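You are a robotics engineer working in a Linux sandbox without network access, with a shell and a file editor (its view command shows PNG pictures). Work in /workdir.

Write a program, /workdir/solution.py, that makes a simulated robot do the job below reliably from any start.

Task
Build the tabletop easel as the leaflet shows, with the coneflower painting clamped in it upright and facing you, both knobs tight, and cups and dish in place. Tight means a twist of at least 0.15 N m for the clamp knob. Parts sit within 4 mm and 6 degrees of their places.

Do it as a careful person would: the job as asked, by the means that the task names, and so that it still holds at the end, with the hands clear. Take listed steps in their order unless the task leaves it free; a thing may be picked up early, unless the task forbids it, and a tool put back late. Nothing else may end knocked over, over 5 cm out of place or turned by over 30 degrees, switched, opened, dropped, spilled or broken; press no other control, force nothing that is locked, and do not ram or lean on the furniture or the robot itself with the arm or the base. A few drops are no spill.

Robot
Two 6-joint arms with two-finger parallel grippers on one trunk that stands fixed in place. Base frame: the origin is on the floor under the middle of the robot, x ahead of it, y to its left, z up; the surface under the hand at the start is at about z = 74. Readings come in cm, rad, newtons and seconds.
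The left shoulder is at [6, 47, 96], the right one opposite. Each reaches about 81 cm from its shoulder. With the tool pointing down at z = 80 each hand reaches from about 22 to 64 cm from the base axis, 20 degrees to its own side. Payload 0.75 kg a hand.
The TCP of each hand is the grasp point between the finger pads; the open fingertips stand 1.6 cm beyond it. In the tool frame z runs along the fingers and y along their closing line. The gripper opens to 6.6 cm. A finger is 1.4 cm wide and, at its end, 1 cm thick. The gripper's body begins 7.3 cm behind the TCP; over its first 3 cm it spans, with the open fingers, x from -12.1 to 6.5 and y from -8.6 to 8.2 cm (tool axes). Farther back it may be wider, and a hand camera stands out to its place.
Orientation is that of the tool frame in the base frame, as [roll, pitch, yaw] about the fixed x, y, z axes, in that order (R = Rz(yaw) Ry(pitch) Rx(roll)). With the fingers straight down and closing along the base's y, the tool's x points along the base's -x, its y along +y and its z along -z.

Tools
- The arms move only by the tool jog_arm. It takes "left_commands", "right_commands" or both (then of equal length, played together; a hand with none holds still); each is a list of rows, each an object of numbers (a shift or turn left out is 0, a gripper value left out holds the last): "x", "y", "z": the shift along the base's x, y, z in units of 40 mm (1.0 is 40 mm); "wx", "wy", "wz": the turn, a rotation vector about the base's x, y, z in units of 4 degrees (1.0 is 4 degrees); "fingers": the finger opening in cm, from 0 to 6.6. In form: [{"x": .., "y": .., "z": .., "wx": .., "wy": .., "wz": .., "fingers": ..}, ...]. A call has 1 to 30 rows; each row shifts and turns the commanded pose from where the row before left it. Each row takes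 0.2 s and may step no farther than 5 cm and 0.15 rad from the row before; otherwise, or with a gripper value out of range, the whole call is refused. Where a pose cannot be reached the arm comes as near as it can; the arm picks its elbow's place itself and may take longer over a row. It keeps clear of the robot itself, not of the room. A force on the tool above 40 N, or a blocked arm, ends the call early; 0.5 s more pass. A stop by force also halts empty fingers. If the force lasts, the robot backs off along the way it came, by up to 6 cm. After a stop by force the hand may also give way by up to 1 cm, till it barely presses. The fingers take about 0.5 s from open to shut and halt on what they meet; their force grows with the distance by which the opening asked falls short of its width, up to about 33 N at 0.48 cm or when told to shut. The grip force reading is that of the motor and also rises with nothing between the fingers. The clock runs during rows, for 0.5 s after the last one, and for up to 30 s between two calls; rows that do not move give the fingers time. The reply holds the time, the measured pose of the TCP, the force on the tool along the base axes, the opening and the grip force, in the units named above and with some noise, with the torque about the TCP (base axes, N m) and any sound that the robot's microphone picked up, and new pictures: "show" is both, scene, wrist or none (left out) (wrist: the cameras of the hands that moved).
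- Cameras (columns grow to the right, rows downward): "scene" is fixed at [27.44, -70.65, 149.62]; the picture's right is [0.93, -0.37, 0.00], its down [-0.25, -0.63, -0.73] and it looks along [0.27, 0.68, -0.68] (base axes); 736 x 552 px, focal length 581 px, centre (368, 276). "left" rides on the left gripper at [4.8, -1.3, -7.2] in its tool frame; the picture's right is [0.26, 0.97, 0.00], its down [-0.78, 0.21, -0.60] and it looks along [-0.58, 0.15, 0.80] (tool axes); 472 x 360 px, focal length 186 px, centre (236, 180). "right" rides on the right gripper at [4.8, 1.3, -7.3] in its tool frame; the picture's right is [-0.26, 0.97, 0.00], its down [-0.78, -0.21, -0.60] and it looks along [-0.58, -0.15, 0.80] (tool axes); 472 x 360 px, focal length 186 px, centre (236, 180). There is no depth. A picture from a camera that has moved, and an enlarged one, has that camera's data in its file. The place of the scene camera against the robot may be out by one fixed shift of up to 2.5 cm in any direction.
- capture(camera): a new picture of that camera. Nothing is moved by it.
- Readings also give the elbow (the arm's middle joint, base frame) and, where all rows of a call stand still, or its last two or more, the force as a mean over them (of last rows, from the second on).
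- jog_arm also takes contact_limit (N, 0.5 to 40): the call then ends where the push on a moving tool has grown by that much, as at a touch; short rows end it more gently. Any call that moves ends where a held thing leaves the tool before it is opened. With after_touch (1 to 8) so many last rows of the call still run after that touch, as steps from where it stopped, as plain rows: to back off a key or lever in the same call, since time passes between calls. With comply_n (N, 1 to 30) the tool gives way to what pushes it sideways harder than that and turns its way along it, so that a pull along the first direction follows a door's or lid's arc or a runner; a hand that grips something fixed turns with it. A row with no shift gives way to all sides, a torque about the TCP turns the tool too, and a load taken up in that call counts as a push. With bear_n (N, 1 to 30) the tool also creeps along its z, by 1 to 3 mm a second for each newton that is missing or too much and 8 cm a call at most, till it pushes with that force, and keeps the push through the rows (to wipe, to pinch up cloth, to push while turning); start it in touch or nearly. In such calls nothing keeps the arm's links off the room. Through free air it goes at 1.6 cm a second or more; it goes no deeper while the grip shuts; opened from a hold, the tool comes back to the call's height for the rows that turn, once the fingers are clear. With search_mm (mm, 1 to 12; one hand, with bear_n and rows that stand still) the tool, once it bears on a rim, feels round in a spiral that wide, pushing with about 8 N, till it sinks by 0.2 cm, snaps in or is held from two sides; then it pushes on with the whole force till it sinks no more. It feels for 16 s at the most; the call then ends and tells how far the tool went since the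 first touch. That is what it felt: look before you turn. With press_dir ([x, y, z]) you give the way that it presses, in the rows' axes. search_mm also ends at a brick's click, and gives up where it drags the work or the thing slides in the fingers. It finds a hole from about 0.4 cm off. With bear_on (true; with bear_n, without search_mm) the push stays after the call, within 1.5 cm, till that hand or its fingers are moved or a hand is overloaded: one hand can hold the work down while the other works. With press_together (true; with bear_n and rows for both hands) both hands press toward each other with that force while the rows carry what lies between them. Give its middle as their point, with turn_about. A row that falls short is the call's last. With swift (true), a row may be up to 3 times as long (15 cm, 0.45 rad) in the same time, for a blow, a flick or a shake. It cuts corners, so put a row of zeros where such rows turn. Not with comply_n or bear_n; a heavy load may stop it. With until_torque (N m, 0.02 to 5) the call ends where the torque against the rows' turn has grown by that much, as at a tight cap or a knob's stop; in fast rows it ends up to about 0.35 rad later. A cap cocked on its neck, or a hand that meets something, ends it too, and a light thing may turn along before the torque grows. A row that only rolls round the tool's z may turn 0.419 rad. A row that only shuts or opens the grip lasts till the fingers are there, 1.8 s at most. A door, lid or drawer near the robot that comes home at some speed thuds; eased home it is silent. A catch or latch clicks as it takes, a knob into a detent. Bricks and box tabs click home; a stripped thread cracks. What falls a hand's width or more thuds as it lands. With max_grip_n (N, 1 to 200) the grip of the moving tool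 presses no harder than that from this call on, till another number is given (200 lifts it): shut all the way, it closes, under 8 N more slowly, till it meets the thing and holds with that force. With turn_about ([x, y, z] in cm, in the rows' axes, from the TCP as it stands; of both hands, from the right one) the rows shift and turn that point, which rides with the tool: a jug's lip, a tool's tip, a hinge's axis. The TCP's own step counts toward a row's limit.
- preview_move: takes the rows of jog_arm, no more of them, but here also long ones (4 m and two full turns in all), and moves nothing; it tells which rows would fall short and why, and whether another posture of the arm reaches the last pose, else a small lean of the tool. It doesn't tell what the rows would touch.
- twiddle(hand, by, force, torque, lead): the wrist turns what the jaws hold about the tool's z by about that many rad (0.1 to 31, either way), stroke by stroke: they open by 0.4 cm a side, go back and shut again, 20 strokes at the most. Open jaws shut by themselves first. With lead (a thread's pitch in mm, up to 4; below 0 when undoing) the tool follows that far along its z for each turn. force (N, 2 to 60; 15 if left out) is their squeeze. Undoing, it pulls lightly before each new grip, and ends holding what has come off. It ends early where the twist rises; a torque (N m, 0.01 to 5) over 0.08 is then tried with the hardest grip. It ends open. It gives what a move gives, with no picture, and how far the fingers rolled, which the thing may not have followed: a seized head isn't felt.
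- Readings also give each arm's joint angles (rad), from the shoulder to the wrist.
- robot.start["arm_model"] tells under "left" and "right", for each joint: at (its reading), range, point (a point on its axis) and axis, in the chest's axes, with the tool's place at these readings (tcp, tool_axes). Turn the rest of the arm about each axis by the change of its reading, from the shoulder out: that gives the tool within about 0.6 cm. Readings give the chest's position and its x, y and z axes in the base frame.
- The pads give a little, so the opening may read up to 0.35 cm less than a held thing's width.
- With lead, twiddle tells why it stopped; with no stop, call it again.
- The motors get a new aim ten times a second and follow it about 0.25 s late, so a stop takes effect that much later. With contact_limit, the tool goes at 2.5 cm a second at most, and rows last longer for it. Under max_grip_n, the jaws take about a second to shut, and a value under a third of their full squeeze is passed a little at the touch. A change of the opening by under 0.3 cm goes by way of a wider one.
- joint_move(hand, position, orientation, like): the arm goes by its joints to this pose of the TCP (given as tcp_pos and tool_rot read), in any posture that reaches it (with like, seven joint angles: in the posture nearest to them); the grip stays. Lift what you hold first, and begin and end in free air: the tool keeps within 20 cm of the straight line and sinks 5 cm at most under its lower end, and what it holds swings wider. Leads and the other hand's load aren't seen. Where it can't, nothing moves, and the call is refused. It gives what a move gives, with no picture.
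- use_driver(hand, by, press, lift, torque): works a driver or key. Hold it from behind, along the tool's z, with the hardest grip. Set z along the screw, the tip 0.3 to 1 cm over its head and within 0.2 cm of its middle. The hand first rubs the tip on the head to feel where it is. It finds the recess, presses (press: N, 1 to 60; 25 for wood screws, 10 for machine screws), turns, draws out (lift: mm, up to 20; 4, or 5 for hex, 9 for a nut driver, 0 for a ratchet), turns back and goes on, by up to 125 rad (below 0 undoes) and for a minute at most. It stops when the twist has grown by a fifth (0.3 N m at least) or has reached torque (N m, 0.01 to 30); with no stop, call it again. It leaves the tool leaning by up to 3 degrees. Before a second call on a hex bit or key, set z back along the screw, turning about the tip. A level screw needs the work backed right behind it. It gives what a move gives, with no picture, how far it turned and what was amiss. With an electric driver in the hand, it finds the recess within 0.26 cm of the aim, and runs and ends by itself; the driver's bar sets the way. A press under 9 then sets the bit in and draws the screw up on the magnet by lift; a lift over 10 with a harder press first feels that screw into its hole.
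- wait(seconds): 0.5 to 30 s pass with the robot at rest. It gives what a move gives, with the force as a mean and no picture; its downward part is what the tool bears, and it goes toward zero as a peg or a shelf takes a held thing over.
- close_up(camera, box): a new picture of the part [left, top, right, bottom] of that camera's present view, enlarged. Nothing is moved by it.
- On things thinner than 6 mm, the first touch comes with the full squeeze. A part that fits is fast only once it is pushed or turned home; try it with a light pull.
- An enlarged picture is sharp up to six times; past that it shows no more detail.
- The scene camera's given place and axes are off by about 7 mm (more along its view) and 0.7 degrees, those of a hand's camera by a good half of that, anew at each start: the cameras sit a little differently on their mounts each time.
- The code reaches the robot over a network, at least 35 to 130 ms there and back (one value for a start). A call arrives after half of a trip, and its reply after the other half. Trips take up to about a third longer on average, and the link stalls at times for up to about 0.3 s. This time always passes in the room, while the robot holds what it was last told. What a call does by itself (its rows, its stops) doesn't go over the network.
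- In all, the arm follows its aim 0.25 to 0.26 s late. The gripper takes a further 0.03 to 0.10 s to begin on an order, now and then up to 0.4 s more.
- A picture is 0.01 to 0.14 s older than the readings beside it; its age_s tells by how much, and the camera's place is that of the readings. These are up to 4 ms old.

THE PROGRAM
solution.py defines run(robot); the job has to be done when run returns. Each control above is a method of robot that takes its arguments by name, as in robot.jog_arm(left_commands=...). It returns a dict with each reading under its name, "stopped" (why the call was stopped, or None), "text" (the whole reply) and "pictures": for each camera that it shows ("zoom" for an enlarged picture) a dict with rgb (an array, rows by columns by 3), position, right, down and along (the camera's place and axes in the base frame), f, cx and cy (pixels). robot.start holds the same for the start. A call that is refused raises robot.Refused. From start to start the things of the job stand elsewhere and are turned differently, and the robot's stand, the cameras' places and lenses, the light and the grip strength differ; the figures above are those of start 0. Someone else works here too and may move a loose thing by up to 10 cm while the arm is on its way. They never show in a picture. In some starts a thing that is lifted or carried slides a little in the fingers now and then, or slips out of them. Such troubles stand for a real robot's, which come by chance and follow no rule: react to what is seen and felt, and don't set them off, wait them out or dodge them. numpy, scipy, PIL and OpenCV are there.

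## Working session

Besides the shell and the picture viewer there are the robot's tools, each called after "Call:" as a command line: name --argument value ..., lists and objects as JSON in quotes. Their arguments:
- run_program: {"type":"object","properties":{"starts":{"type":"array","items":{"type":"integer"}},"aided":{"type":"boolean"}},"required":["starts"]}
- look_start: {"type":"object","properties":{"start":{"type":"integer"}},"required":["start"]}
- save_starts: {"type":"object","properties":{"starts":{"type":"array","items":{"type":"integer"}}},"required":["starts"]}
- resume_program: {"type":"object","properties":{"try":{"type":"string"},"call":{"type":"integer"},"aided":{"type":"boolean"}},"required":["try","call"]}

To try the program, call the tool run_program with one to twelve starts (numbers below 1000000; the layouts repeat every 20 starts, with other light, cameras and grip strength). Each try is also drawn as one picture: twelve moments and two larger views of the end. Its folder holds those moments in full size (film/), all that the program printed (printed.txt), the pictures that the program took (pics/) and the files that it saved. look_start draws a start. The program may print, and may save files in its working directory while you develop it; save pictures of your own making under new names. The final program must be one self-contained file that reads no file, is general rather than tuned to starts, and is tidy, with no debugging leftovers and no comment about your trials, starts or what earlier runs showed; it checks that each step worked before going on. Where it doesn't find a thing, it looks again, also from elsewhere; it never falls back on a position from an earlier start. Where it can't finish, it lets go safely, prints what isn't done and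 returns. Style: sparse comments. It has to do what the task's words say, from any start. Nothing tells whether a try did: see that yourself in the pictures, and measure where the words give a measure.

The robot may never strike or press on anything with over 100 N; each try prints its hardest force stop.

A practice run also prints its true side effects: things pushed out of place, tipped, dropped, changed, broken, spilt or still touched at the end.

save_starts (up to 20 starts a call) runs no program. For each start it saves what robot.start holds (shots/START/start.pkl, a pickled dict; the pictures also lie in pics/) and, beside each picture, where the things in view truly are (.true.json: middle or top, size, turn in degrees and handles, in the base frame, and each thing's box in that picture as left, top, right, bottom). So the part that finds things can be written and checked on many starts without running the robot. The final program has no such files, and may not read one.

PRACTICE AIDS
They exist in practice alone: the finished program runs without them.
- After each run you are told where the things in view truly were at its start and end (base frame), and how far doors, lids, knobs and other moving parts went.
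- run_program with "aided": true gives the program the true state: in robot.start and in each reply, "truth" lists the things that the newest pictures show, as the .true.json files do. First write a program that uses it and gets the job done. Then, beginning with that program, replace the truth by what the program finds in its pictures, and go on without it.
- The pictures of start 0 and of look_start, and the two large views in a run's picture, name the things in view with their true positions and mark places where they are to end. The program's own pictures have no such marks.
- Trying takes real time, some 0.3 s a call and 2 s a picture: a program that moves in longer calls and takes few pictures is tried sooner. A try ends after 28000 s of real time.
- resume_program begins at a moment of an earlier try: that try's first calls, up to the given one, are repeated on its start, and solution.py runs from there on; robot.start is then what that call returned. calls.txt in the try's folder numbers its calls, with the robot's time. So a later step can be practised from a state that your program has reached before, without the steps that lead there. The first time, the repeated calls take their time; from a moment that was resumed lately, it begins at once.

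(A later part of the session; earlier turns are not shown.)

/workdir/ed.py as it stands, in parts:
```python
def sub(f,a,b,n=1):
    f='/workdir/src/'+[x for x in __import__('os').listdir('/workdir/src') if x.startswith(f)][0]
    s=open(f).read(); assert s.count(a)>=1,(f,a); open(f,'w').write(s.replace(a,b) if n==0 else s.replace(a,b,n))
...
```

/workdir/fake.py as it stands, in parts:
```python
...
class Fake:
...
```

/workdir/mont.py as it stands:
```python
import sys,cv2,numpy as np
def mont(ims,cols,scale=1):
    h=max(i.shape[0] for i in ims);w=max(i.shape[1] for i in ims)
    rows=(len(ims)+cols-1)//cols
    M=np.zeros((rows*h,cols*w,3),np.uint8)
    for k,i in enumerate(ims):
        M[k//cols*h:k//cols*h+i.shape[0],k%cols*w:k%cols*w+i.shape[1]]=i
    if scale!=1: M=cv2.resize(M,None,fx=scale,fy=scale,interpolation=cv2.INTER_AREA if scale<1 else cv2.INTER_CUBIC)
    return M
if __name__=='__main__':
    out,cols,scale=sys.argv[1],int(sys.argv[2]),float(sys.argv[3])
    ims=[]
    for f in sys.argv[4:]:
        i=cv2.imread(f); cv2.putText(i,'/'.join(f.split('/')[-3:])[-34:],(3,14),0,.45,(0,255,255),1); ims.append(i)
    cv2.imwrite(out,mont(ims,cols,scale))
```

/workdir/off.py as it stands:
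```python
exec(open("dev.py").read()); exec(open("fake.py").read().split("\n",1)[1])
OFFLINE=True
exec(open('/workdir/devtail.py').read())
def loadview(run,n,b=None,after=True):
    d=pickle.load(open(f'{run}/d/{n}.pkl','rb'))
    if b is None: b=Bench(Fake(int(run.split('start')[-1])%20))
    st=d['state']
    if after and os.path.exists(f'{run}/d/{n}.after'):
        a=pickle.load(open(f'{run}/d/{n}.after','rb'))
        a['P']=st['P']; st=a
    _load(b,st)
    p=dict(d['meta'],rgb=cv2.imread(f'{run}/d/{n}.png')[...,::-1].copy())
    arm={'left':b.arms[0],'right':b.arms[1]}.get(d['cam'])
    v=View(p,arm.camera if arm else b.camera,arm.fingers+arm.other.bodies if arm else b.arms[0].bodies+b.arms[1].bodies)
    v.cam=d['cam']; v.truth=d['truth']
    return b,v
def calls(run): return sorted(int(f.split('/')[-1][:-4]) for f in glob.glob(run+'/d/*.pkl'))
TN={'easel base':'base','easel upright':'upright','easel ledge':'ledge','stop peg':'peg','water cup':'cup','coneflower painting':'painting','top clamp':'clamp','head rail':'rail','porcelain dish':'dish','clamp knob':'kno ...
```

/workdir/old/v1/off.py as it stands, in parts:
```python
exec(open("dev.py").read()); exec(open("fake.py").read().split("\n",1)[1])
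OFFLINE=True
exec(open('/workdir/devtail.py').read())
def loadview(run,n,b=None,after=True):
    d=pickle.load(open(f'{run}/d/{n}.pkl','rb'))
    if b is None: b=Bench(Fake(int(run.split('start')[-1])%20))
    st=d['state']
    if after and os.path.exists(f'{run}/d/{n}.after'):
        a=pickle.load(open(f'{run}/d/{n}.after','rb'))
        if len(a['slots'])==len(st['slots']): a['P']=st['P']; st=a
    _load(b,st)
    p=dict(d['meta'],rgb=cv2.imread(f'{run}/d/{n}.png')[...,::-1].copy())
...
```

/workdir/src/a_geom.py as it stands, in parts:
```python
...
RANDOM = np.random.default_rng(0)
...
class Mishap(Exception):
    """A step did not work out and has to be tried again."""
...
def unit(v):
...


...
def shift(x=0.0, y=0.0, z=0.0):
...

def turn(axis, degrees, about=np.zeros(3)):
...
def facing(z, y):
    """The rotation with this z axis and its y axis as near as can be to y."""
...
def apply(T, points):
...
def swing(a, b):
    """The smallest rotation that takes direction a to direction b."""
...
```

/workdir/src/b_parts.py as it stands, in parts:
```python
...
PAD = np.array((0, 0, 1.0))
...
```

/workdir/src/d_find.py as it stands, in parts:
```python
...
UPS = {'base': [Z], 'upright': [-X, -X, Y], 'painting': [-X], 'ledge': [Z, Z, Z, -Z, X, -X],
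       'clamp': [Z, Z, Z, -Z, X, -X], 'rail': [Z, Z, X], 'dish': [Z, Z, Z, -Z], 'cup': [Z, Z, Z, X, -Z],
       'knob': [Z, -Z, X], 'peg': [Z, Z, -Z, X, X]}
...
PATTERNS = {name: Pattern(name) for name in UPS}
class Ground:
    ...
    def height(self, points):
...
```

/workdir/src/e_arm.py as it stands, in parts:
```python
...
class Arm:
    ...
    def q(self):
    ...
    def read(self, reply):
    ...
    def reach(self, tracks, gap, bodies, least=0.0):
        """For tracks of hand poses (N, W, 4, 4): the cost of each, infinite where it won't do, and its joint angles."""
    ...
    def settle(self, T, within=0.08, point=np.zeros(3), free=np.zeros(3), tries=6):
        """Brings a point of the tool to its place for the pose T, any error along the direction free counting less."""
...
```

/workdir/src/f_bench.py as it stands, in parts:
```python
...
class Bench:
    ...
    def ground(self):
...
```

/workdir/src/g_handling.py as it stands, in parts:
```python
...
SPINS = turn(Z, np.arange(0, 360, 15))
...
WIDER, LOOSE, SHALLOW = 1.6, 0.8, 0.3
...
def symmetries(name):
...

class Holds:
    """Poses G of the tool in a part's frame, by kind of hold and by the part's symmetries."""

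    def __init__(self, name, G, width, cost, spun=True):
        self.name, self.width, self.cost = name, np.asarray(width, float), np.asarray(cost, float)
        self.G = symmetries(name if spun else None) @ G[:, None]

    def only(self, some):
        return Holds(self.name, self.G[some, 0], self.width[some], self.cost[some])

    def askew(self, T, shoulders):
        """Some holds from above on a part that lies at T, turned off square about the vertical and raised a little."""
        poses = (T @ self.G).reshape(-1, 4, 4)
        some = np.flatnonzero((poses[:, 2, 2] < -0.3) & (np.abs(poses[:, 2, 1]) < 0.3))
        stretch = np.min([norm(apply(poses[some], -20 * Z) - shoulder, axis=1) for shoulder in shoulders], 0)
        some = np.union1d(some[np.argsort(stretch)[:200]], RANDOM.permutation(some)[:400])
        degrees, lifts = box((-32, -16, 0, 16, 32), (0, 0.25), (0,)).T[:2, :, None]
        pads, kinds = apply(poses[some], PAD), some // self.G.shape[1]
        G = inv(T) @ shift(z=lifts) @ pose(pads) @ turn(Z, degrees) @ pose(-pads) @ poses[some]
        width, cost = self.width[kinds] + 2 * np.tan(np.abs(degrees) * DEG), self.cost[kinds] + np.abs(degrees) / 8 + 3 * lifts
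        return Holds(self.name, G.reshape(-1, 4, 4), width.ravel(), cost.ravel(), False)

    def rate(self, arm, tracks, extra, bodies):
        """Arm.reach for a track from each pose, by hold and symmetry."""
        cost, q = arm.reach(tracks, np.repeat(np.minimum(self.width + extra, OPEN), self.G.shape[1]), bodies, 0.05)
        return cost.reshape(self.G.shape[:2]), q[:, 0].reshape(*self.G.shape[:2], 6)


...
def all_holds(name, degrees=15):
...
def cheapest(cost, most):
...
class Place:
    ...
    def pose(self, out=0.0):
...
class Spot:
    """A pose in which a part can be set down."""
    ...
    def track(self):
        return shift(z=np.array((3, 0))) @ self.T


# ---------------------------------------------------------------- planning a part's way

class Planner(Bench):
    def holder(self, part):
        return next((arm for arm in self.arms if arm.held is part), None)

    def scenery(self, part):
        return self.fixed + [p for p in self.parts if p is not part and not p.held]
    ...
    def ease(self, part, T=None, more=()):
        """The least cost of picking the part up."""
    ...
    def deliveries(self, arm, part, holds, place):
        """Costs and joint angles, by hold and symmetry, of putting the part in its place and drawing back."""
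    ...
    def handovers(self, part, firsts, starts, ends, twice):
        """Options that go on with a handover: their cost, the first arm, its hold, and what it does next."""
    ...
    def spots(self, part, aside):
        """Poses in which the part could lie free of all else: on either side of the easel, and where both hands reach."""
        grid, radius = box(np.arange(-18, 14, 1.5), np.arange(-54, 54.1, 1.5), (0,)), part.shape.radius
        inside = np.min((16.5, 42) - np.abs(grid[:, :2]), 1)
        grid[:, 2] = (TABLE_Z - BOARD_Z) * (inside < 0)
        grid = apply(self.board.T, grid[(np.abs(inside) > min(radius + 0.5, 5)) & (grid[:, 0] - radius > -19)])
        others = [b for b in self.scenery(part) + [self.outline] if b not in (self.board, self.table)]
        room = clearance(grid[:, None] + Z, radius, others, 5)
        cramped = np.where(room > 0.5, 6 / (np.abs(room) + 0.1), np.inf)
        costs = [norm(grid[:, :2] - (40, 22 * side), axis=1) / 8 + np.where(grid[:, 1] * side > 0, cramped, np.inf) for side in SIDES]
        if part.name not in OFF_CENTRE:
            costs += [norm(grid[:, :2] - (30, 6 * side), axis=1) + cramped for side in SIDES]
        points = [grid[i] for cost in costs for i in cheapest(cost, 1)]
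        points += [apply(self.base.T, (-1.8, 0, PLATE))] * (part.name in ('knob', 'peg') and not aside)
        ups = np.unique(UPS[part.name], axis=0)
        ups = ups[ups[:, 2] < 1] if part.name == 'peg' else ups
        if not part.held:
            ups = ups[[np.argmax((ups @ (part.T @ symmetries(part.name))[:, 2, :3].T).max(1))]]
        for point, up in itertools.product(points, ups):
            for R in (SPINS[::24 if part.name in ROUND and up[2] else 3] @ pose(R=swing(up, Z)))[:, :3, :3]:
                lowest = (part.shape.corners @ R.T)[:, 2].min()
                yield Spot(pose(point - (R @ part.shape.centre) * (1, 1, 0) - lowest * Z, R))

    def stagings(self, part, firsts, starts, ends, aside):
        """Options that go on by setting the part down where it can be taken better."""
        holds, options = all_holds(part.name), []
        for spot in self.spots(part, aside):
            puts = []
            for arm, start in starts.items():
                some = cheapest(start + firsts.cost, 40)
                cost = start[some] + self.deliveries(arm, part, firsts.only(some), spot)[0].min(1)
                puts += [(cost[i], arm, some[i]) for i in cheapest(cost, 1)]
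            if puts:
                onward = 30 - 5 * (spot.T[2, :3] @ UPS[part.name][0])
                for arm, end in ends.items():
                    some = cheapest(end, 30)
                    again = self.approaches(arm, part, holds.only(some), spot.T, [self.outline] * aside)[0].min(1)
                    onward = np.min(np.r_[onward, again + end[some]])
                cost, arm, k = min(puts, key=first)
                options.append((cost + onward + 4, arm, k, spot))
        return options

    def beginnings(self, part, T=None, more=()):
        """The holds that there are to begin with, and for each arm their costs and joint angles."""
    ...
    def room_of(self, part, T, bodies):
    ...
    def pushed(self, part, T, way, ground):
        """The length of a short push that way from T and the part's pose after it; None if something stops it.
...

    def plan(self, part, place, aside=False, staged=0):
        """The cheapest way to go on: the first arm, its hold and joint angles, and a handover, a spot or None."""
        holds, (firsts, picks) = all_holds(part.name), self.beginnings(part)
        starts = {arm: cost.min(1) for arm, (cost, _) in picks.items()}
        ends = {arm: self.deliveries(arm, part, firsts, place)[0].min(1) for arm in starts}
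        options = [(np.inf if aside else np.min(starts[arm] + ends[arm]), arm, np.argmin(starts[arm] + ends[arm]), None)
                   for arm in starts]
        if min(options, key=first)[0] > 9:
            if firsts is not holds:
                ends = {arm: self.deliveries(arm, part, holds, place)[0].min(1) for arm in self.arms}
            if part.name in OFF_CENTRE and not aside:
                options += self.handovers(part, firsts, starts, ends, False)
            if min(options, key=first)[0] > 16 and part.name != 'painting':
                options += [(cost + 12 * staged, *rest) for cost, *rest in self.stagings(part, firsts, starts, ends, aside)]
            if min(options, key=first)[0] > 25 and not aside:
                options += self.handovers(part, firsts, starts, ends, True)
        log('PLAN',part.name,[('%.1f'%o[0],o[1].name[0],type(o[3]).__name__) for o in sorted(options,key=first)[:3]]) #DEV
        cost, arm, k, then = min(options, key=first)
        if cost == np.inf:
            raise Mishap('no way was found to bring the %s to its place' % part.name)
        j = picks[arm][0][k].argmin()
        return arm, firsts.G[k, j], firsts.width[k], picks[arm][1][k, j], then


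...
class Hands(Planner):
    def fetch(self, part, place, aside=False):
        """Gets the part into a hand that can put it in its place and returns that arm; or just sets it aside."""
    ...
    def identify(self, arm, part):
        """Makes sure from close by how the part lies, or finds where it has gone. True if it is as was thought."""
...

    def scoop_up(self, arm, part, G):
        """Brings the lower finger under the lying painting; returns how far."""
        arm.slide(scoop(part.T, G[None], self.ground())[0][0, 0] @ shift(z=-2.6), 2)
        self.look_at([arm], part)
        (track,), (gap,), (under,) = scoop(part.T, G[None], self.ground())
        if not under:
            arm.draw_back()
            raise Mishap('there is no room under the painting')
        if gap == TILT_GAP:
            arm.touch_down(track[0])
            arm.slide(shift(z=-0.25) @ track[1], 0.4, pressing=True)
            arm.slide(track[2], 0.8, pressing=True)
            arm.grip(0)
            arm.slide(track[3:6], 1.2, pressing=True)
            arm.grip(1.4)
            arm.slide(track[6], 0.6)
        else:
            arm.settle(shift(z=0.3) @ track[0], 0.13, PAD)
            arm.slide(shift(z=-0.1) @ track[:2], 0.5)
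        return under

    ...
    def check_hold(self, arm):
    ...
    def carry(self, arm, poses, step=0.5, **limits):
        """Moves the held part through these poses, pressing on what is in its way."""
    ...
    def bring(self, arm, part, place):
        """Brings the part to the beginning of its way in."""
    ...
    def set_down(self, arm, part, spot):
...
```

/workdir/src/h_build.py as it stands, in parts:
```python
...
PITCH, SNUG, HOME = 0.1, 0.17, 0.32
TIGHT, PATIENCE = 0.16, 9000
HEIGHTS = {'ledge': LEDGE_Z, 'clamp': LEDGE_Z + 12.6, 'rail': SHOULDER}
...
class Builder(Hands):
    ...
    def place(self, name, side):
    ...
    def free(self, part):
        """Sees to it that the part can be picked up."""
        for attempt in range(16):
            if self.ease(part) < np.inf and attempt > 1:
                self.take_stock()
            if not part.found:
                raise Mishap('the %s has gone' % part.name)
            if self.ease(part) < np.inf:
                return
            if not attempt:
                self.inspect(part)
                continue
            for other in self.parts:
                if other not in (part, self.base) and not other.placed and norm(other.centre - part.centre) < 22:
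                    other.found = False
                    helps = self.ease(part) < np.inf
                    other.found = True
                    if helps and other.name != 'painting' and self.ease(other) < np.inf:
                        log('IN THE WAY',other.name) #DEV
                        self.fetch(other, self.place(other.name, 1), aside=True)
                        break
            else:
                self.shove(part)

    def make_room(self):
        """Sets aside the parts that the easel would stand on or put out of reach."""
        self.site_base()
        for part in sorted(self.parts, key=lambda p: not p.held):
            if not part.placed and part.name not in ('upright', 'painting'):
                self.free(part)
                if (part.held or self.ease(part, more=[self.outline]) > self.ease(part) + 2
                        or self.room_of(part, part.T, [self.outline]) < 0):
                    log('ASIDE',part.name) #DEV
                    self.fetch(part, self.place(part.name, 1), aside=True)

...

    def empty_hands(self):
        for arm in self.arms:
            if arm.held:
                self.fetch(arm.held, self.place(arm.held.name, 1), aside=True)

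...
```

View /workdir/v/a.png

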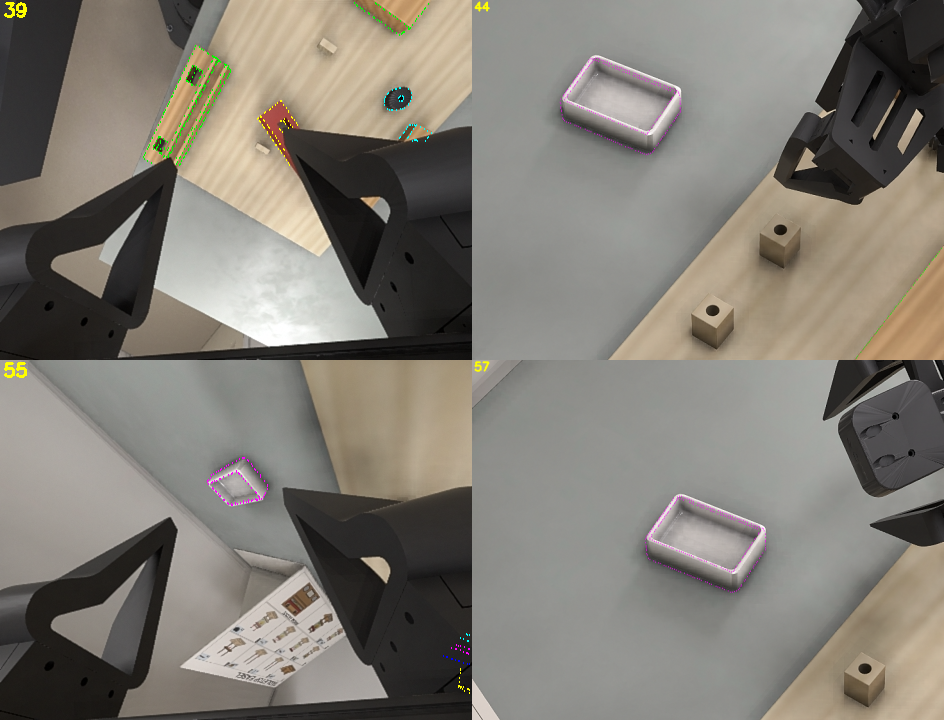

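```bash
cd /workdir; for r in runs/031_start10*; do echo "== $r"; grep -v '|   fit\||     [a-z]* [0-9]' $r/log.txt | awk '/   hold /{h=$0; s=1; next} s&&/closing|gap |touch down|to \[|sight/{s=0} s&&/PLAN/{ if(prev_held==0) print substr(h,1,60) " -> " substr($0,1,60); s=0}' | head -12; done 2>/dev/null | cut -c1-130 | head -70
```

```text
== runs/031_start1000
52 140|    hold right [0.01 0.04 1.1 ] z [ 0.13 -0.49 -0.86] -> 67 172| PLAN peg [('15.3', 'r', 'Spot'), ('15.3', 'r', 'Spot
78 203|    hold right [ 0.8  -0.07 -1.09] z [-0.87  0.05 -0. -> 91 226| PLAN upright [('3.8', 'l', 'NoneType'), ('inf', 'r',
== runs/031_start1001
40 92|    hold right [ 0.   -2.21  1.51] z [ 0.    0.71 -0.7 -> 44 107| PLAN dish [('inf', 'l', 'NoneType'), ('inf', 'r', 'N
== runs/031_start1002
591 826|    hold left [ 0.08 -0.01  1.36] z [-0.62  0.36 -0. -> 603 852| PLAN knob [('2.5', 'r', 'NoneType'), ('3.0', 'l', '
1154 2083|    hold right [0.   3.15 1.5 ] z [ 0.71  0.   -0. -> 1159 2102| PLAN dish [('4.3', 'r', 'NoneType'), ('inf', 'l',
1170 2118|    hold right [0.07 3.19 1.25] z [ 0.7   0.   -0. -> 1181 2140| PLAN dish [('1.7', 'r', 'NoneType'), ('inf', 'l',
== runs/031_start1003
572 810|    hold right [ 0.02 -0.    0.93] z [ 0.49 -0.13 -0 -> 581 832| PLAN knob [('2.9', 'l', 'NoneType'), ('inf', 'r', '
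844 1466|    hold left [0.13 0.04 1.09] z [ 0.26  0.07 -0.96 -> 852 1482| PLAN knob [('3.3', 'r', 'NoneType'), ('inf', 'l', 
1059 1999|    hold right [-0.01 -3.16  1.27] z [ 0.49  0.    -> 1070 2016| PLAN dish [('1.7', 'r', 'NoneType'), ('inf', 'l',
== runs/031_start1004
== runs/031_start1005
916 1786|    hold right [-0.02  1.98  1.25] z [-0.   -0.49 - -> 928 1805| PLAN dish [('1.7', 'r', 'NoneType'), ('inf', 'l', 
== runs/031_start1006
57 153|    hold left [0.   3.19 1.36] z [-0.71 -0.   -0.7 ]  -> 67 168| PLAN knob [('11.4', 'l', 'Spot'), ('13.1', 'l', 'Spo
81 195|    hold left [0.26 0.04 1.21] z [-0.71 -0.   -0.7 ]  -> 92 213| PLAN peg [('13.2', 'r', 'Spot'), ('13.4', 'r', 'Spot
== runs/031_start1007
60 143|    hold left [-0.03 -0.    0.93] z [ 0.25 -0.06 -0.9 -> 72 159| PLAN upright [('3.1', 'l', 'NoneType'), ('inf', 'r',
1016 1904|    hold right [2.05 0.09 1.28] z [-0.   -0.5  -0. -> 1027 1920| PLAN dish [('2.2', 'r', 'NoneType'), ('inf', 'l',
1039 1935|    hold right [ 0.12 -3.17  1.24] z [ 0.28  0.    -> 1049 1946| PLAN dish [('2.1', 'r', 'NoneType'), ('inf', 'l',
== runs/031_start1008
103 232|    hold right [-0.1  -0.12  1.13] z [ 0.36  0.62 -0 -> 114 248| PLAN upright [('3.5', 'l', 'NoneType'), ('inf', 'r'
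130 283|    hold left [ 0.1  -0.03 12.  ] z [ 1.  0. -0.] y  -> 152 314| PLAN upright [('4.7', 'l', 'NoneType'), ('inf', 'r'
152 314|    hold left [ 0.  0. 18.] z [ 0.   -0.97  0.26] y  -> 156 327| PLAN upright [('4.7', 'l', 'NoneType'), ('inf', 'r'
== runs/031_start1009
```

```bash
cd /workdir; ls runs/031_start1000; for r in runs/031_start10*; do echo "== $r"; grep 'CHECK ' $r/log.txt | tail -13 | sed 's/.*CHECK//; s/  */ /g' | awk '{printf "%s;", $0} END{print ""}' | cut -c1-700; done
```

```text
calls.txt
ck_in_clamp4.pkl
ck_in_cup8.pkl
ck_in_cup9.pkl
ck_in_dish7.pkl
ck_in_knob10.pkl
ck_in_knob11.pkl
ck_in_ledge5.pkl
ck_in_painting3.pkl
ck_in_peg12.pkl
ck_in_peg13.pkl
ck_in_rail6.pkl
ck_in_upright1.pkl
ck_in_upright2.pkl
ck_seen.pkl
d
film
film.png
log.txt
moves.txt
pics
printed.txt
solution.py
== runs/031_start1000
 upright 0.66 [-0.01 -0. -0.01 0.1 0.19 0.66]; upright 0.68 [-0.05 0.03 0.07 -0.01 0.29 1.45]; peg 0.70 [-0.03 0.04 0.06 -0.38 -2.23 0.58]; peg 0.51 [-0.07 0.01 0.12 -1.16 -4.46 0.18]; ledge 0.36 [ 0.03 0.04 -0.04 -0.1 -4.24 0.23]; painting 0.66 [ 0.13 0.07 0.27 -0.2 3.96 -0.05]; clamp 0.38 [ 0.03 0.04 -0.16 -0.2 2.86 -0.03]; rail 0.43 [ 0.1 -0.06 -0.21 -0.1 -0.16 -0.37]; knob 0.61 [ 0.09 -0.01 0.01 -1.46 -3.64 -30.39]; knob 0.63 [ 0.09 -0.03 -0. -1.78 -1.08 -2.22]; dish 0.84 [ 0.08 0.02 -0.03 -0.63 -1.53 -0.25]; cup 0.94 [-0.07 -0.06 -0.04 0.54 0.72 -0.54]; cup 0.91 [-0.01 -0.04 -0.03 -0.14 0.32 0.46];
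== runs/031_start1001

== runs/031_start1002
 upright 0.79 [-0.01 -0.01 -0.01 0.07 0.28 1.13]; upright 0.74 [ 0.01 0.02 -0.3 -0.09 0.19 -0.55]; peg 0.70 [ 0.04 0.06 -0.01 -0.33 -3.37 0.71]; peg 0.85 [ 0.31 -0.08 0.01 -0.31 -1.78 -0.36]; ledge 0.66 [ 0.11 0.01 0.21 -0.19 -4. -0.24]; painting 0.74 [ 0.09 0.11 0.1 -0.3 3.59 -0.01]; clamp 0.61 [-0.04 0.03 0.16 -0.11 3.61 -0.1 ]; rail 0.63 [ 0.09 -0. 0.16 -0.14 -0.26 -0.52]; knob 0.71 [ 0.05 0.03 -0.04 -2.04 -1.07 -28.79]; knob 0.72 [ 0.03 0.04 -0.02 -1.98 -0.85 -31.18]; dish 0.73 [ 0.03 0.04 0.02 -0.37 -1.75 0.05]; cup 0.00 [ 0.04 -0.06 0.04 -0. 0.13 -0.09]; cup 0.77 [ 0.02 -0.03 0.02 -0.23 0.09 0.9 ];
== runs/031_start1003
 upright 0.76 [-0.01 0.01 -0.02 -0.16 0.36 1.41]; upright 0.71 [ 0.02 0.03 -0.09 -0.21 0.12 -0.56]; peg 0.91 [ 0.02 0.02 -0.03 -0.49 -4.26 -0.08]; peg 0.86 [ 0.09 -0.12 -0.02 1.03 -3.09 0.47]; ledge 0.73 [ 0.13 0.01 0.16 0.07 -5.5 0.29]; painting 0.78 [ 0.07 -0.04 0.07 0. 3.84 0.35]; clamp 0.69 [-0.02 0.01 0.04 0.05 3.37 0.19]; rail 0.67 [ 0.01 0. 0.05 0.12 -0.15 -0.69]; knob 0.83 [-0.02 -0.03 0. -0.29 -0.6 0.86]; knob 0.66 [ 0.09 0. -0.03 -0.41 -2.37 -23.05]; dish 0.86 [ 0.12 0.08 0.12 0.53 -0.69 0.23]; cup 0.91 [ 0.03 -0.07 0.06 -0.1 0.03 -0.76]; cup 0.72 [-0. -0.07 0.09 -0.45 0.34 -0.09];
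== runs/031_start1004
 upright 0.72 [-0.02 -0.04 -0.03 0.13 0.31 0.18]; upright 0.72 [-0.08 -0.02 -0.05 -0.06 0.39 0.11]; peg 0.76 [ 0.07 0.07 -0.01 2.19 -2.62 0.4 ]; peg 0.73 [ 0.04 -0. -0.05 0.18 0.23 -0.09]; ledge 0.68 [ 0.15 -0. 0.14 -0.07 -5.17 0.08]; painting 0.57 [ 0.19 0.13 -0.07 -0.01 3.28 0.26]; clamp 0.71 [-0.02 0.03 0.01 0.04 3.51 0.2 ]; rail 0.76 [ 0.1 -0.04 0.01 -0.02 -0.2 -0.23]; knob 0.73 [ 0.03 -0. -0.05 -0.06 -1.13 -60.44]; knob 0.79 [ 0.02 0.03 0. 1.85 -0.24 -65.49]; dish 0.71 [-0.01 0.05 0.12 -0.12 -1.4 0.19]; cup 0.76 [ 0.04 -0.04 0.08 -0.25 0.57 1.05]; cup 0.87 [-0.02 0.02 0.07 0.12 0.42 -0.61];
== runs/031_start1005
 upright 0.82 [-0.01 -0.02 -0.05 -0.01 0.25 1.62]; upright 0.74 [-0.02 0.02 -0.04 -0.08 0.19 0.29]; peg 0.85 [ 0.01 0.03 0.04 -2.32 -3.09 0.21]; peg 0.00 [ 0.06 -0.02 0.03 -2.57 -1.62 0.27]; ledge 0.45 [ 0.13 0.01 0.04 0.05 -4.92 0.25]; painting 0.71 [ 0.09 0.13 0.06 -0.09 3.86 0.28]; clamp 0.45 [ 0.02 0.02 -0.07 0.02 4.49 0.32]; rail 0.44 [ 0.1 0.03 -0.04 0.06 -0.55 -0.49]; knob 0.67 [ 0.07 0.01 -0.02 0.46 -1.7 -57.04]; knob 0.63 [ 0.11 0.04 -0.05 -0.25 -0.35 -31.74]; dish 0.72 [-0.02 0.07 0.04 0.43 -1.38 0.35]; cup 0.83 [-0.12 -0.25 -0.28 -0.17 -0.15 0.01]; cup 0.74 [ 0. -0.02 -0.07 0.09 0.52 0.56];
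== runs/031_start1006

== runs/031_start1007
 upright 0.84 [-0.02 -0.01 0.01 -0.06 0.38 1.46]; upright 0.76 [-0.02 -0.02 -0.01 -0.22 0.24 0.18]; peg 0.90 [-0.02 0.05 -0.02 -2.63 -3.71 -0.71]; peg 0.74 [ 0.04 -0.06 0.02 -1.15 -2.27 0.68]; ledge 0.72 [ 0.14 0.07 0.09 -0.07 -5.29 0.06]; painting 0.77 [ 0.07 -0.09 0.1 0.16 3.46 0.06]; clamp 0.75 [-0.02 0.04 -0.01 -0. 3.7 0.09]; rail 0.80 [ 0.03 0.04 0.01 0.04 -0.2 -0.88]; knob 0.74 [ 0.02 0.04 -0.04 0.2 0.67 0.07]; knob 0.77 [ 0.07 0.04 -0.05 1.8 -2. -56.49]; dish 0.84 [ 0.04 0.04 0.1 1.01 -0.61 0.57]; cup 0.90 [ 0.06 -0.02 0.04 -0.03 0.01 -0.08]; cup 0.88 [ 0.01 -0.05 0.04 -0.06 0.12 0.32];
== runs/031_start1008
 upright 0.75 [ 0.01 -0.03 -0.05 -0.08 0.18 0.64]; upright 0.69 [-0.03 0.02 -0.04 -0.22 0.17 1.07]; peg 0.76 [ 0.01 0. 0.06 0.25 -2.26 0.35]; peg 0.68 [ 0.03 -0.03 0.09 0.85 -4.42 -0.32]; ledge 0.38 [ 0.12 0.03 0.02 0.11 -4.43 0.2 ]; painting 0.61 [ 0.05 -0.18 0.18 -0.12 4.12 0.43]; clamp 0.44 [ 0.03 0.02 -0.03 0.09 3.15 0.18]; rail 0.48 [ 0.08 0.03 0. 0.1 -1.97 -0.55]; knob 0.62 [ 0.06 -0. -0.02 -0.98 -2.01 -31.06]; knob 0.63 [ 0.07 -0.05 -0.03 -1.27 -3.88 -58.17]; dish 0.68 [ 0.06 0.04 0.05 -0.6 -1.4 -0.29]; cup 0.57 [-0.03 -0.15 0.05 -0.62 0.52 -0.11]; cup 0.88 [ 0.02 -0.03 -0.01 0.02 0.2 0.74];
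== runs/031_start1009
 upright 0.73 [ 0.01 -0.01 0.01 -0.01 0.2 1.1 ]; upright 0.83 [ 0.02 0.02 0.17 0.07 0.01 -0.4 ]; peg 0.87 [ 0.02 0. 0.03 -1.53 -3.5 1.23]; peg 0.82 [-0.1 -0.05 0.04 1.88 -3.52 0.19]; ledge 0.66 [ 0.09 0.03 -0.04 -0.19 -3.54 0.03]; painting 0.76 [ 0.03 0.05 0.18 -0.17 5.36 0.21]; clamp 0.64 [ 0. 0.04 -0.08 -0.05 3.47 0.04]; rail 0.95 [ 0.09 0.04 -0.08 -0.01 -0.2 -0.13]; knob 0.67 [ 0.02 0.03 -0.04 -0.43 -0.59 -60.89]; knob 0.75 [ 0.06 0.07 -0.02 1.84 -0.77 -30.69]; dish 0.89 [ 0.1 0.03 0.03 0.45 -1.35 0.28]; cup 0.93 [ 0.02 -0. 0.03 0.13 0.1 -0.12]; cup 0.87 [ 0.03 0.04 0.04 0.2 0.25 -0.2 ];
```

```bash
cd /workdir; sed -n 1,95p src/d_find.py; grep -n -A12 '^def swing\|^def facing\|^def clearance\|^def turn\|^def pose' src/a_geom.py | head -90; cat src/x_run.py; cat ed.py
```

```text
# ---------------------------------------------------------------- finding the parts

# Logarithms of red to green, blue to green and brightness against the board's, then their spreads.
OAK = (0.13, -0.16, -0.1), (0.05, 0.08, 0.4)
WHITE = (-0.06, 0.15, 0.15), (0.05, 0.07, 0.3)
TINTS = {'base': OAK, 'ledge': OAK, 'rail': OAK, 'dish': WHITE, 'painting': WHITE,
         'upright': ((0.21, -0.06, -0.7), (0.08, 0.1, 0.35)), 'clamp': ((0.62, 0.09, -0.35), (0.2, 0.15, 0.5)),
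         'peg': ((0.17, -0.85, -0.3), (0.14, 0.35, 0.6)), 'cup': ((-0.06, 0.13, -0.55), (0.05, 0.1, 0.5)),
         'knob': ((-0.09, 0.18, -1.25), (0.08, 0.12, 0.4)), 'petal': ((0.06, -2.4, 0.1), (0.12, 1.0, 0.5)),
         'leaf': ((-0.7, -0.75, -0.65), (0.35, 0.5, 0.5))}
PICTURE = {'petal': box((-0.2,), (-1, 0.5, 2, 3.5), (5.5, 6.5)), 'leaf': box((-0.2,), (-3.4, -4.6), (2.9,)),
           'painting': box((-0.2,), (-7, -4, 3, 7), (0.7,))}
UPS = {'base': [Z], 'upright': [-X, -X, Y], 'painting': [-X], 'ledge': [Z, Z, Z, -Z, X, -X],
       'clamp': [Z, Z, Z, -Z, X, -X], 'rail': [Z, Z, X], 'dish': [Z, Z, Z, -Z], 'cup': [Z, Z, Z, X, -Z],
       'knob': [Z, -Z, X], 'peg': [Z, Z, -Z, X, X]}
FLIPS = {name: [turn(axis, 180, SHAPES[name].centre) for axis in axes]
         for name, axes in (('clamp', (X, Y, Z)), ('ledge', (Z,)), ('knob', (X,)), ('cup', (X,)), ('dish', (X,)))}
FLIPS['upright'] = [turn(Y, 180, Z * SHAFT / 2) @ turn(Z, 180), turn(Z, 90)]
KIT = ['base', 'upright', 'upright', 'painting', 'clamp', 'ledge', 'rail', 'dish', 'cup', 'cup', 'knob', 'knob', 'peg', 'peg']
ROUND, TWOFOLD = ('cup', 'knob', 'peg'), ('rail', 'dish')
AROUND = np.float32(turn(Z, np.arange(0, 360, 15))[:, :3, 0])
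SIGHTS = unit(RANDOM.normal(size=(150, 3)))


def tints(view):
    r, g, b = np.log(cv2.GaussianBlur(view.rgb, (0, 0), 0.7) + 6).transpose(2, 0, 1)
    return np.dstack([r - g, b - g, (r + g) / 2])


def silhouette(view, bodies):
    mask = np.zeros(view.size[::-1], np.uint8)
    for body in bodies:
        for solid in body.shape.solids:
            local = apply(inv(view.camera.T) @ body.T, solid.corners)
            if local[:, 2].max() > 1:
                uv = view.pixels(np.maximum(local, (-np.inf, -np.inf, 1))).round().astype(np.int32)
                cv2.fillConvexPoly(mask, cv2.convexHull(uv), 1)
    return mask


class Pattern:
    """A few of a shape's edge points with the directions from which each shows, and points of known colour."""

    def __init__(self, name):
        self.name, self.shape = name, SHAPES[name]
        shape = self.shape
        index = np.r_[RANDOM.permutation(np.flatnonzero(~shape.soft))[:110], RANDOM.permutation(np.flatnonzero(shape.soft))[:90]]
        self.P, self.along, self.n1, self.n2, self.soft = (a[index] for a in (shape.P, shape.along, shape.n1, shape.n2, shape.soft))
        self.shows = np.array([~shape.hides(shape.centre + 90 * way, self.P) for way in SIGHTS])
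        inner = RANDOM.uniform(shape.corners.min(0), shape.corners.max(0), (900, 3))
        inner = inner[shape.inside(inner)]
        self.patches = PICTURE if name == 'painting' else {name: inner[:50]}
        self.weight = inner.mean(0) - shape.centre if name == 'peg' else np.zeros(3)
        feet = shape.P[~shape.soft]
        feet = feet[np.unique(feet // min(0.6, shape.radius / 4), axis=0, return_index=True)[1]]
        extra = {'base': feet[:0], 'painting': box((-0.2, 0.2), np.arange(-8, 8, 0.9), np.arange(0, 11, 0.9))}.get(name, feet)
        self.feet = np.vstack([shape.corners, extra]).astype(np.float32)

    def visible(self, eyes):
        a, b = (np.sum(self.P * n, 1) - eyes @ n.T for n in (self.n1, self.n2))
        return np.where(self.soft, a * b < 0, self.shows[np.argmax((eyes - self.shape.centre) @ SIGHTS.T, 1)])


PATTERNS = {name: Pattern(name) for name in UPS}


class Ground:
    """The heights of what a part may lie on."""

    def __init__(self, bodies):
        self.middle, self.heights = bodies[0].T[:2, 3], np.full((600, 400), TABLE_Z - 9, np.float32)
        tops = [apply(body.T, solid.corners) for body in bodies for solid in body.shape.solids]
        for top in sorted(tops, key=lambda corners: corners[:, 2].max()):
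            cv2.fillConvexPoly(self.heights, cv2.convexHull(self.cells(top).astype(np.int32)), float(top[:, 2].max()))

    def cells(self, points):
        return np.clip((points[..., :2] - self.middle) * 4 + (200.5, 300.5), 0, (399, 599)).astype(int)

    def height(self, points):
        cells = self.cells(points)
        return self.heights[cells[..., 1], cells[..., 0]]

    def rest(self, pattern, places, R, ways=AROUND[::4], margin=-0.1):
        """Poses with these turns and their centres over these places, lowered till they touch; and how far from
        lying steady each is."""
        arms = (pattern.feet - np.float32(pattern.shape.centre)) @ np.float32(R).swapaxes(1, 2)
        gaps = arms[..., 2] - self.height(arms + np.float32(places[:, None]))
        lowest = gaps.min(1)
        arms -= np.float32(R @ pattern.weight)[:, None]
        wobble = np.max([(gaps + 9 * (arms @ way < margin)).min(1) for way in ways], 0) - lowest
        return pose(np.c_[places[:, :2], -lowest] - R @ pattern.shape.centre, R), wobble

    def level(self, name, T, margin=-0.1, drop=0.7):
53:def pose(p=(0, 0, 0), R=np.eye(3)):
54-    T = np.zeros(np.broadcast_shapes(np.shape(p)[:-1], R.shape[:-2]) + (4, 4))
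55-    T[..., :3, :3], T[..., :3, 3], T[..., 3, 3] = R, p, 1
56-    return T
57-
58-
59-def shift(x=0.0, y=0.0, z=0.0):
60-    return pose(np.stack(np.broadcast_arrays(x, y, z), -1))
61-
62-
63:def turn(axis, degrees, about=np.zeros(3)):
64-    R = rot(unit(axis) * np.asarray(degrees)[..., None] * DEG)
65-    return pose(about - R @ np.asarray(about, float), R)
66-
67-
68:def facing(z, y):
69-    """The rotation with this z axis and its y axis as near as can be to y."""
70-    z = unit(z)
71-    x = unit(np.cross(y, z))
72-    return np.stack(np.broadcast_arrays(x, np.cross(z, x), z), -1)
73-
74-
75-def nudge(six):
76-    return pose(six[..., :3], rot(six[..., 3:]))
77-
78-
79-def offset(T):
80-    return np.r_[T[:3, 3], rotvec(T)]
--
109:def swing(a, b):
110-    """The smallest rotation that takes direction a to direction b."""
111-    return rot(unit(np.cross(a, b) + 1e-9 * np.cross(a, (0.6, 0.8, 0.1))) * between(a, b)[..., None] * DEG)
112-
113-
114-def heading(T):
115-    return np.arctan2(T[1, 0] - T[0, 1], T[0, 0] + T[1, 1]) / DEG
116-
117-
118-def box(xs, ys, zs):
119-    return np.array(list(itertools.product(xs, ys, zs)), float)
120-
121-
--
262:def clearance(centres, radii, bodies, cap=3.0):
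263-    """For each set of balls, how near it comes to the bodies."""
264-    flat, radii = centres.reshape(-1, 3), np.broadcast_to(radii, centres.shape[:-1]).ravel()
265-    gaps = np.full(len(flat), cap)
266-    if len(flat):
267-        low, high = (flat - radii[:, None] - cap).T.copy(), (flat + radii[:, None] + cap).T.copy()
268-        lowest, highest = low.min(1), high.max(1)
269-        for body in bodies:
270-            T = body.T
271-            corners = apply(T, body.shape.corners)
272-            a, b = corners.min(0), corners.max(0)
273-            if np.all(a < highest) and np.all(b > lowest):
274-                near = np.flatnonzero((low[2] < b[2]) & (high[1] > a[1]) & (low[1] < b[1]) & (high[0] > a[0])


def run(robot):
    builder = Builder(robot)
    try:
        amiss = builder.build()
    except Stuck as trouble:
        print('Stopped because %s. Not done:' % trouble, ', '.join(step[0] for step in builder.steps_left()) or 'the last check')
    else:
        print('All parts were put in, but these do not look right: ' + ', '.join(amiss) if amiss else 'The easel is built.')
    builder.withdraw()
def sub(f,a,b,n=1):
    f='/workdir/src/'+[x for x in __import__('os').listdir('/workdir/src') if x.startswith(f)][0]
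    s=open(f).read(); assert s.count(a)>=1,(f,a); open(f,'w').write(s.replace(a,b) if n==0 else s.replace(a,b,n))
def cut(f,a,z,b):
    """replace from a up to (not incl.) z"""
    f='/workdir/src/'+[x for x in __import__('os').listdir('/workdir/src') if x.startswith(f)][0]
    s=open(f).read(); i=s.index(a); j=len(s) if z is None else s.index(z,i+1); open(f,'w').write(s[:i]+b+s[j:])
```

```bash
cd /workdir; cat > t22.py <<'EOF'
from ed import *
sub('g','''        return shift(z=np.array((3, 0))) @ self.T

''','''        return shift(z=np.array((3, 0))) @ self.T


class Sweep(Spot):
    """The poses through which an upright is led as a rake."""

    def track(self):
        return self.T

''')
sub('g','''    def stagings(self, part, firsts, starts, ends, aside):
        """Options that go on by setting the part down where it can be taken better."""
        holds, options = all_holds(part.name), []
        for spot in self.spots(part, aside):
''','''    def spare_spots(self, part):
        """Poses anywhere on the bench in which a held part could be let go just above the ground."""
        arm, count = self.holder(part), 3000
        R = pose(R=swing(RANDOM.choice(UPS[part.name], count), Z)) @ RANDOM.choice(symmetries(part.name), count)
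        R = (turn(Z, RANDOM.uniform(0, 360, count)) @ R)[:, :3, :3]
        T, wobble = self.ground().rest(PATTERNS[part.name], apply(self.board.T, RANDOM.uniform((-16, -50, 0), (12, 50, 0), (count, 3))), R)
        T = shift(z=0.25) @ T[wobble < 0.1]
        room = self.room_of(part, T, [b for b in self.scenery(part) + [self.outline] if b not in (self.board, self.table)])
        cost = arm.reach(shift(z=np.array((3, 0))) @ (T @ inv(part.local))[:, None], arm.width + LOOSE, self.scenery(part), 0.05)[0]
        return [Spot(T[i]) for i in cheapest(cost + np.where(room > 0.5, 6 / (np.abs(room) + 0.1), np.inf), 20)]

    def stagings(self, part, firsts, starts, ends, aside, spots):
        """Options that go on by setting the part down where it can be taken better."""
        holds, options = all_holds(part.name), []
        for spot in spots:
''')
sub('g','''                options += [(cost + 12 * staged, *rest) for cost, *rest in self.stagings(part, firsts, starts, ends, aside)]
            if min(options, key=first)[0] > 25 and not aside:
                options += self.handovers(part, firsts, starts, ends, True)
''','''                stagings = self.stagings(part, firsts, starts, ends, aside, self.spots(part, aside))
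                options += [(cost + 12 * staged, *rest) for cost, *rest in stagings]
            if min(options, key=first)[0] > 25 and not aside:
                options += self.handovers(part, firsts, starts, ends, True)
            if min(options, key=first)[0] == np.inf and part.held and part.name != 'painting':
                options += self.stagings(part, firsts, starts, ends, aside, self.spare_spots(part))
''')
sub('g','''    def plan(self, part, place, aside=False, staged=0):''','''    def sweep(self, stick, part):
        """The best way for an upright's foot to draw a part towards the nearer shoulder, and the part's pose after it."""
        way = unit(min([(arm.shoulder.T[:3, 3] - part.centre) * (1, 1, 0) for arm in self.arms], key=norm))
        ground, T, (holds, picks) = self.ground(), part.T, self.beginnings(stick)
        for _ in range(4):
            T = (self.pushed(part, T, way, ground) or (0, T))[1]
        length = (apply(T, part.shape.centre) - part.centre) @ way
        rear = part.centre + np.min((part.corners - part.centre) @ way) * way
        feet = rear + np.outer((-3.2, -3.2, length - 1.2, length - 2.2), way)
        feet[:, 2] = ground.height(np.linspace(feet[1], feet[2], 12)).max() + np.array((5, 0.7, 0.7, 5))
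        holds = holds.only(np.any([cost.min(1) < np.inf for cost, _ in picks.values()], 0))
        sweeps = [Sweep(pose(feet, facing(Z + slant * way, np.cross(Z, way))) @ spin) for slant in (0.1, 0.25, 0.45) for spin in SPINS[::6]]
        costs = [min(self.deliveries(arm, stick, holds, s)[0].min() + 5 * (arm is not self.holder(stick)) for arm in self.arms) for s in sweeps]
        if length < 1 or min(costs) == np.inf:
            raise Mishap('the %s is out of reach' % part.name)
        return sweeps[np.argmin(costs)], T

    def plan(self, part, place, aside=False, staged=0):''')
sub('g','''        if cost == np.inf:
            raise Mishap('the %s can be neither gripped nor pushed' % part.name)
''','''        if cost == np.inf:
            return self.rake(part)
''')
sub('g','''    def scoop_up(self, arm, part, G):''','''    def rake(self, part):
        """Draws a part that is out of reach nearer with a loose upright, and puts that back."""
        sticks = [p for p in self.parts if p.name == 'upright' and p is not part and not p.placed and self.ease(p) < np.inf]
        if not sticks or part.name == 'painting':
            raise Mishap('the %s can be neither gripped nor pushed' % part.name)
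        stick = min(sticks, key=self.ease)
        rest = Spot(stick.T)
        for _ in range(6):
            sweep = self.sweep(stick, part)[0]
            arm = self.fetch(stick, sweep)
            self.bring(arm, stick, sweep)
            self.check_hold(arm)
            if self.identify(arm, part):
                log('RAKE',part.name,arm.name,apply(inv(self.board.T),part.centre),sweep.T[1,:3,2],arm.q) #DEV
                goal = self.sweep(stick, part)[1]
                arm.settle(shift(z=0.5) @ sweep.T[1] @ inv(stick.local), 0.25, stick.local[:3, 3], tries=3)
                self.carry(arm, sweep.T[1:], 0.7)
                part.local, arm.target = goal, None
                self.identify(arm, part)
                log('   raked to',apply(inv(self.board.T),part.centre),part.T[2,:3],self.ease(part)) #DEV
            if self.ease(part) < 8:
                break
        self.set_down(self.fetch(stick, rest), stick, rest)

    def scoop_up(self, arm, part, G):''')
sub('h','''        """Sees to it that the part can be picked up."""
''','''        """Sees to it that the part can be picked up."""
        self.empty_hands(part)
''')
sub('h','''    def empty_hands(self):
        for arm in self.arms:
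            if arm.held:
''','''    def empty_hands(self, but=None):
        for arm in self.arms:
            if arm.held and arm.held is not but:
''')
sub('h','key=lambda p: not p.held):','key=lambda p: (not p.held, self.setbacks * RANDOM.random())):')
sub('h','TIGHT, PATIENCE = 0.16, 9000','TIGHT, PATIENCE = 0.16, 4200')
EOF
python t22.py; cat dev.py | head -5; cat > t41.py <<'EOF'
exec(open("t20.py").read().split("if __name__")[0])
log=_log
b=Builder(Fake(6)); loadview('runs/031_start1006',107,b)
p=b.arms[1].held
t=time.time(); r=b.plan(p,b.place('peg',1),True); print(apply(inv(b.board.T),r[-1].T[:3,3]),r[-1].T[2,:3],time.time()-t)
b=Builder(Fake(1)); loadview('runs/031_start1001',57,b)
p=[q for q in b.kit if q.name=='dish'][0]
for s in b.kit[1:3]:
    t=time.time(); sw,T=b.sweep(s,p); print(sw.T[:,:3,3],sw.T[0,:3,:3],T[:3,3],b.ease(p,T),time.time()-t)
    r=b.plan(s,sw); print(r[0].name,apply(r[1],PAD),r[1][:3,2],time.time()-t)
EOF
python t41.py
```

```text
import os
os.environ["OMP_NUM_THREADS"]=os.environ["OPENBLAS_NUM_THREADS"]="1"
import pickle,json,sys,os,glob,time
for f in sorted(glob.glob('/workdir/src/[a-x]_*.py')): exec(compile(open(f).read(),f,'exec'))
from mont import mont
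0 0| PLAN peg [('6.8', 'r', 'Spot'), ('6.8', 'r', 'Spot'), ('6.8', 'r', 'Spot')]
[  2.06 -36.47   2.25] [-0.  0.  1.] 9.516783475875854Traceback (most recent call last):
  File "/workdir/t41.py", line 9, in <module>
    t=time.time(); sw,T=b.sweep(s,p); print(sw.T[:,:3,3],sw.T[0,:3,:3],T[:3,3],b.ease(p,T),time.time()-t)
                        ~~~~~~~^^^^^
  File "/workdir/src/g_handling.py", line 450, in sweep
    raise Mishap('the %s is out of reach' % part.name)
Mishap: the dish is out of reach
```

```bash
cd /workdir; cat > t22.py <<'EOF'
from ed import *
sub('g','''class Holds:
''','''def steady_ups(name):
    """The directions in a part that can point up while it lies free."""
    ups = np.unique(UPS[name], axis=0)
    return ups[ups[:, 2] < 1] if name == 'peg' else ups


class Holds:
''')
sub('g','''        ups = np.unique(UPS[part.name], axis=0)
        ups = ups[ups[:, 2] < 1] if part.name == 'peg' else ups
        if not''','''        ups = steady_ups(part.name)
        if not''')
sub('g','RANDOM.choice(UPS[part.name], count)','RANDOM.choice(steady_ups(part.name), count)')
sub('g','''        if length < 1 or min(costs) == np.inf:
''','''        log('   sweep',length,feet[1],np.round(costs,1)) #DEV
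        if length < 1 or min(costs) == np.inf:
''')
EOF
python t22.py; python t41.py; python - <<'EOF'
exec(open("/workdir/t20.py").read().split("if __name__")[0])
b=Builder(Fake(1)); loadview('runs/031_start1001',57,b)
h,picks=b.beginnings(b.kit[1])
for a,(c,q) in picks.items():
    ok=c.min(1)<np.inf; print(a.name,ok.sum(),np.unique(apply(h.G[ok,0],PAD)[:,2].round()),np.unique(h.G[ok,0,:3,2].round(1),axis=0)[:30].tolist())
EOF
```

```text
0 0| PLAN peg [('7.9', 'r', 'Spot'), ('7.9', 'r', 'Spot'), ('8.2', 'r', 'Spot')]
[  9.58 -38.27   0.95] [0. 1. 0.] 4.185111045837402
0 0|    sweep 5.199999999999864 [ 83.53 -10.46  74.7 ] [inf inf inf inf inf inf inf inf inf inf inf inf]
left 68 [ 6.  9. 12. 15. 18. 21.] [[0.5, 0.0, 0.9], [0.7, 0.0, 0.7], [0.9, 0.0, 0.5], [1.0, 0.0, -0.3], [1.0, 0.0, 0.0], [1.0, 0.0, 0.3]]
right 0 [] []Traceback (most recent call last):
  File "/workdir/t41.py", line 9, in <module>
    t=time.time(); sw,T=b.sweep(s,p); print(sw.T[:,:3,3],sw.T[0,:3,:3],T[:3,3],b.ease(p,T),time.time()-t)
                        ~~~~~~~^^^^^
  File "/workdir/src/g_handling.py", line 456, in sweep
    raise Mishap('the %s is out of reach' % part.name)
Mishap: the dish is out of reach
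```

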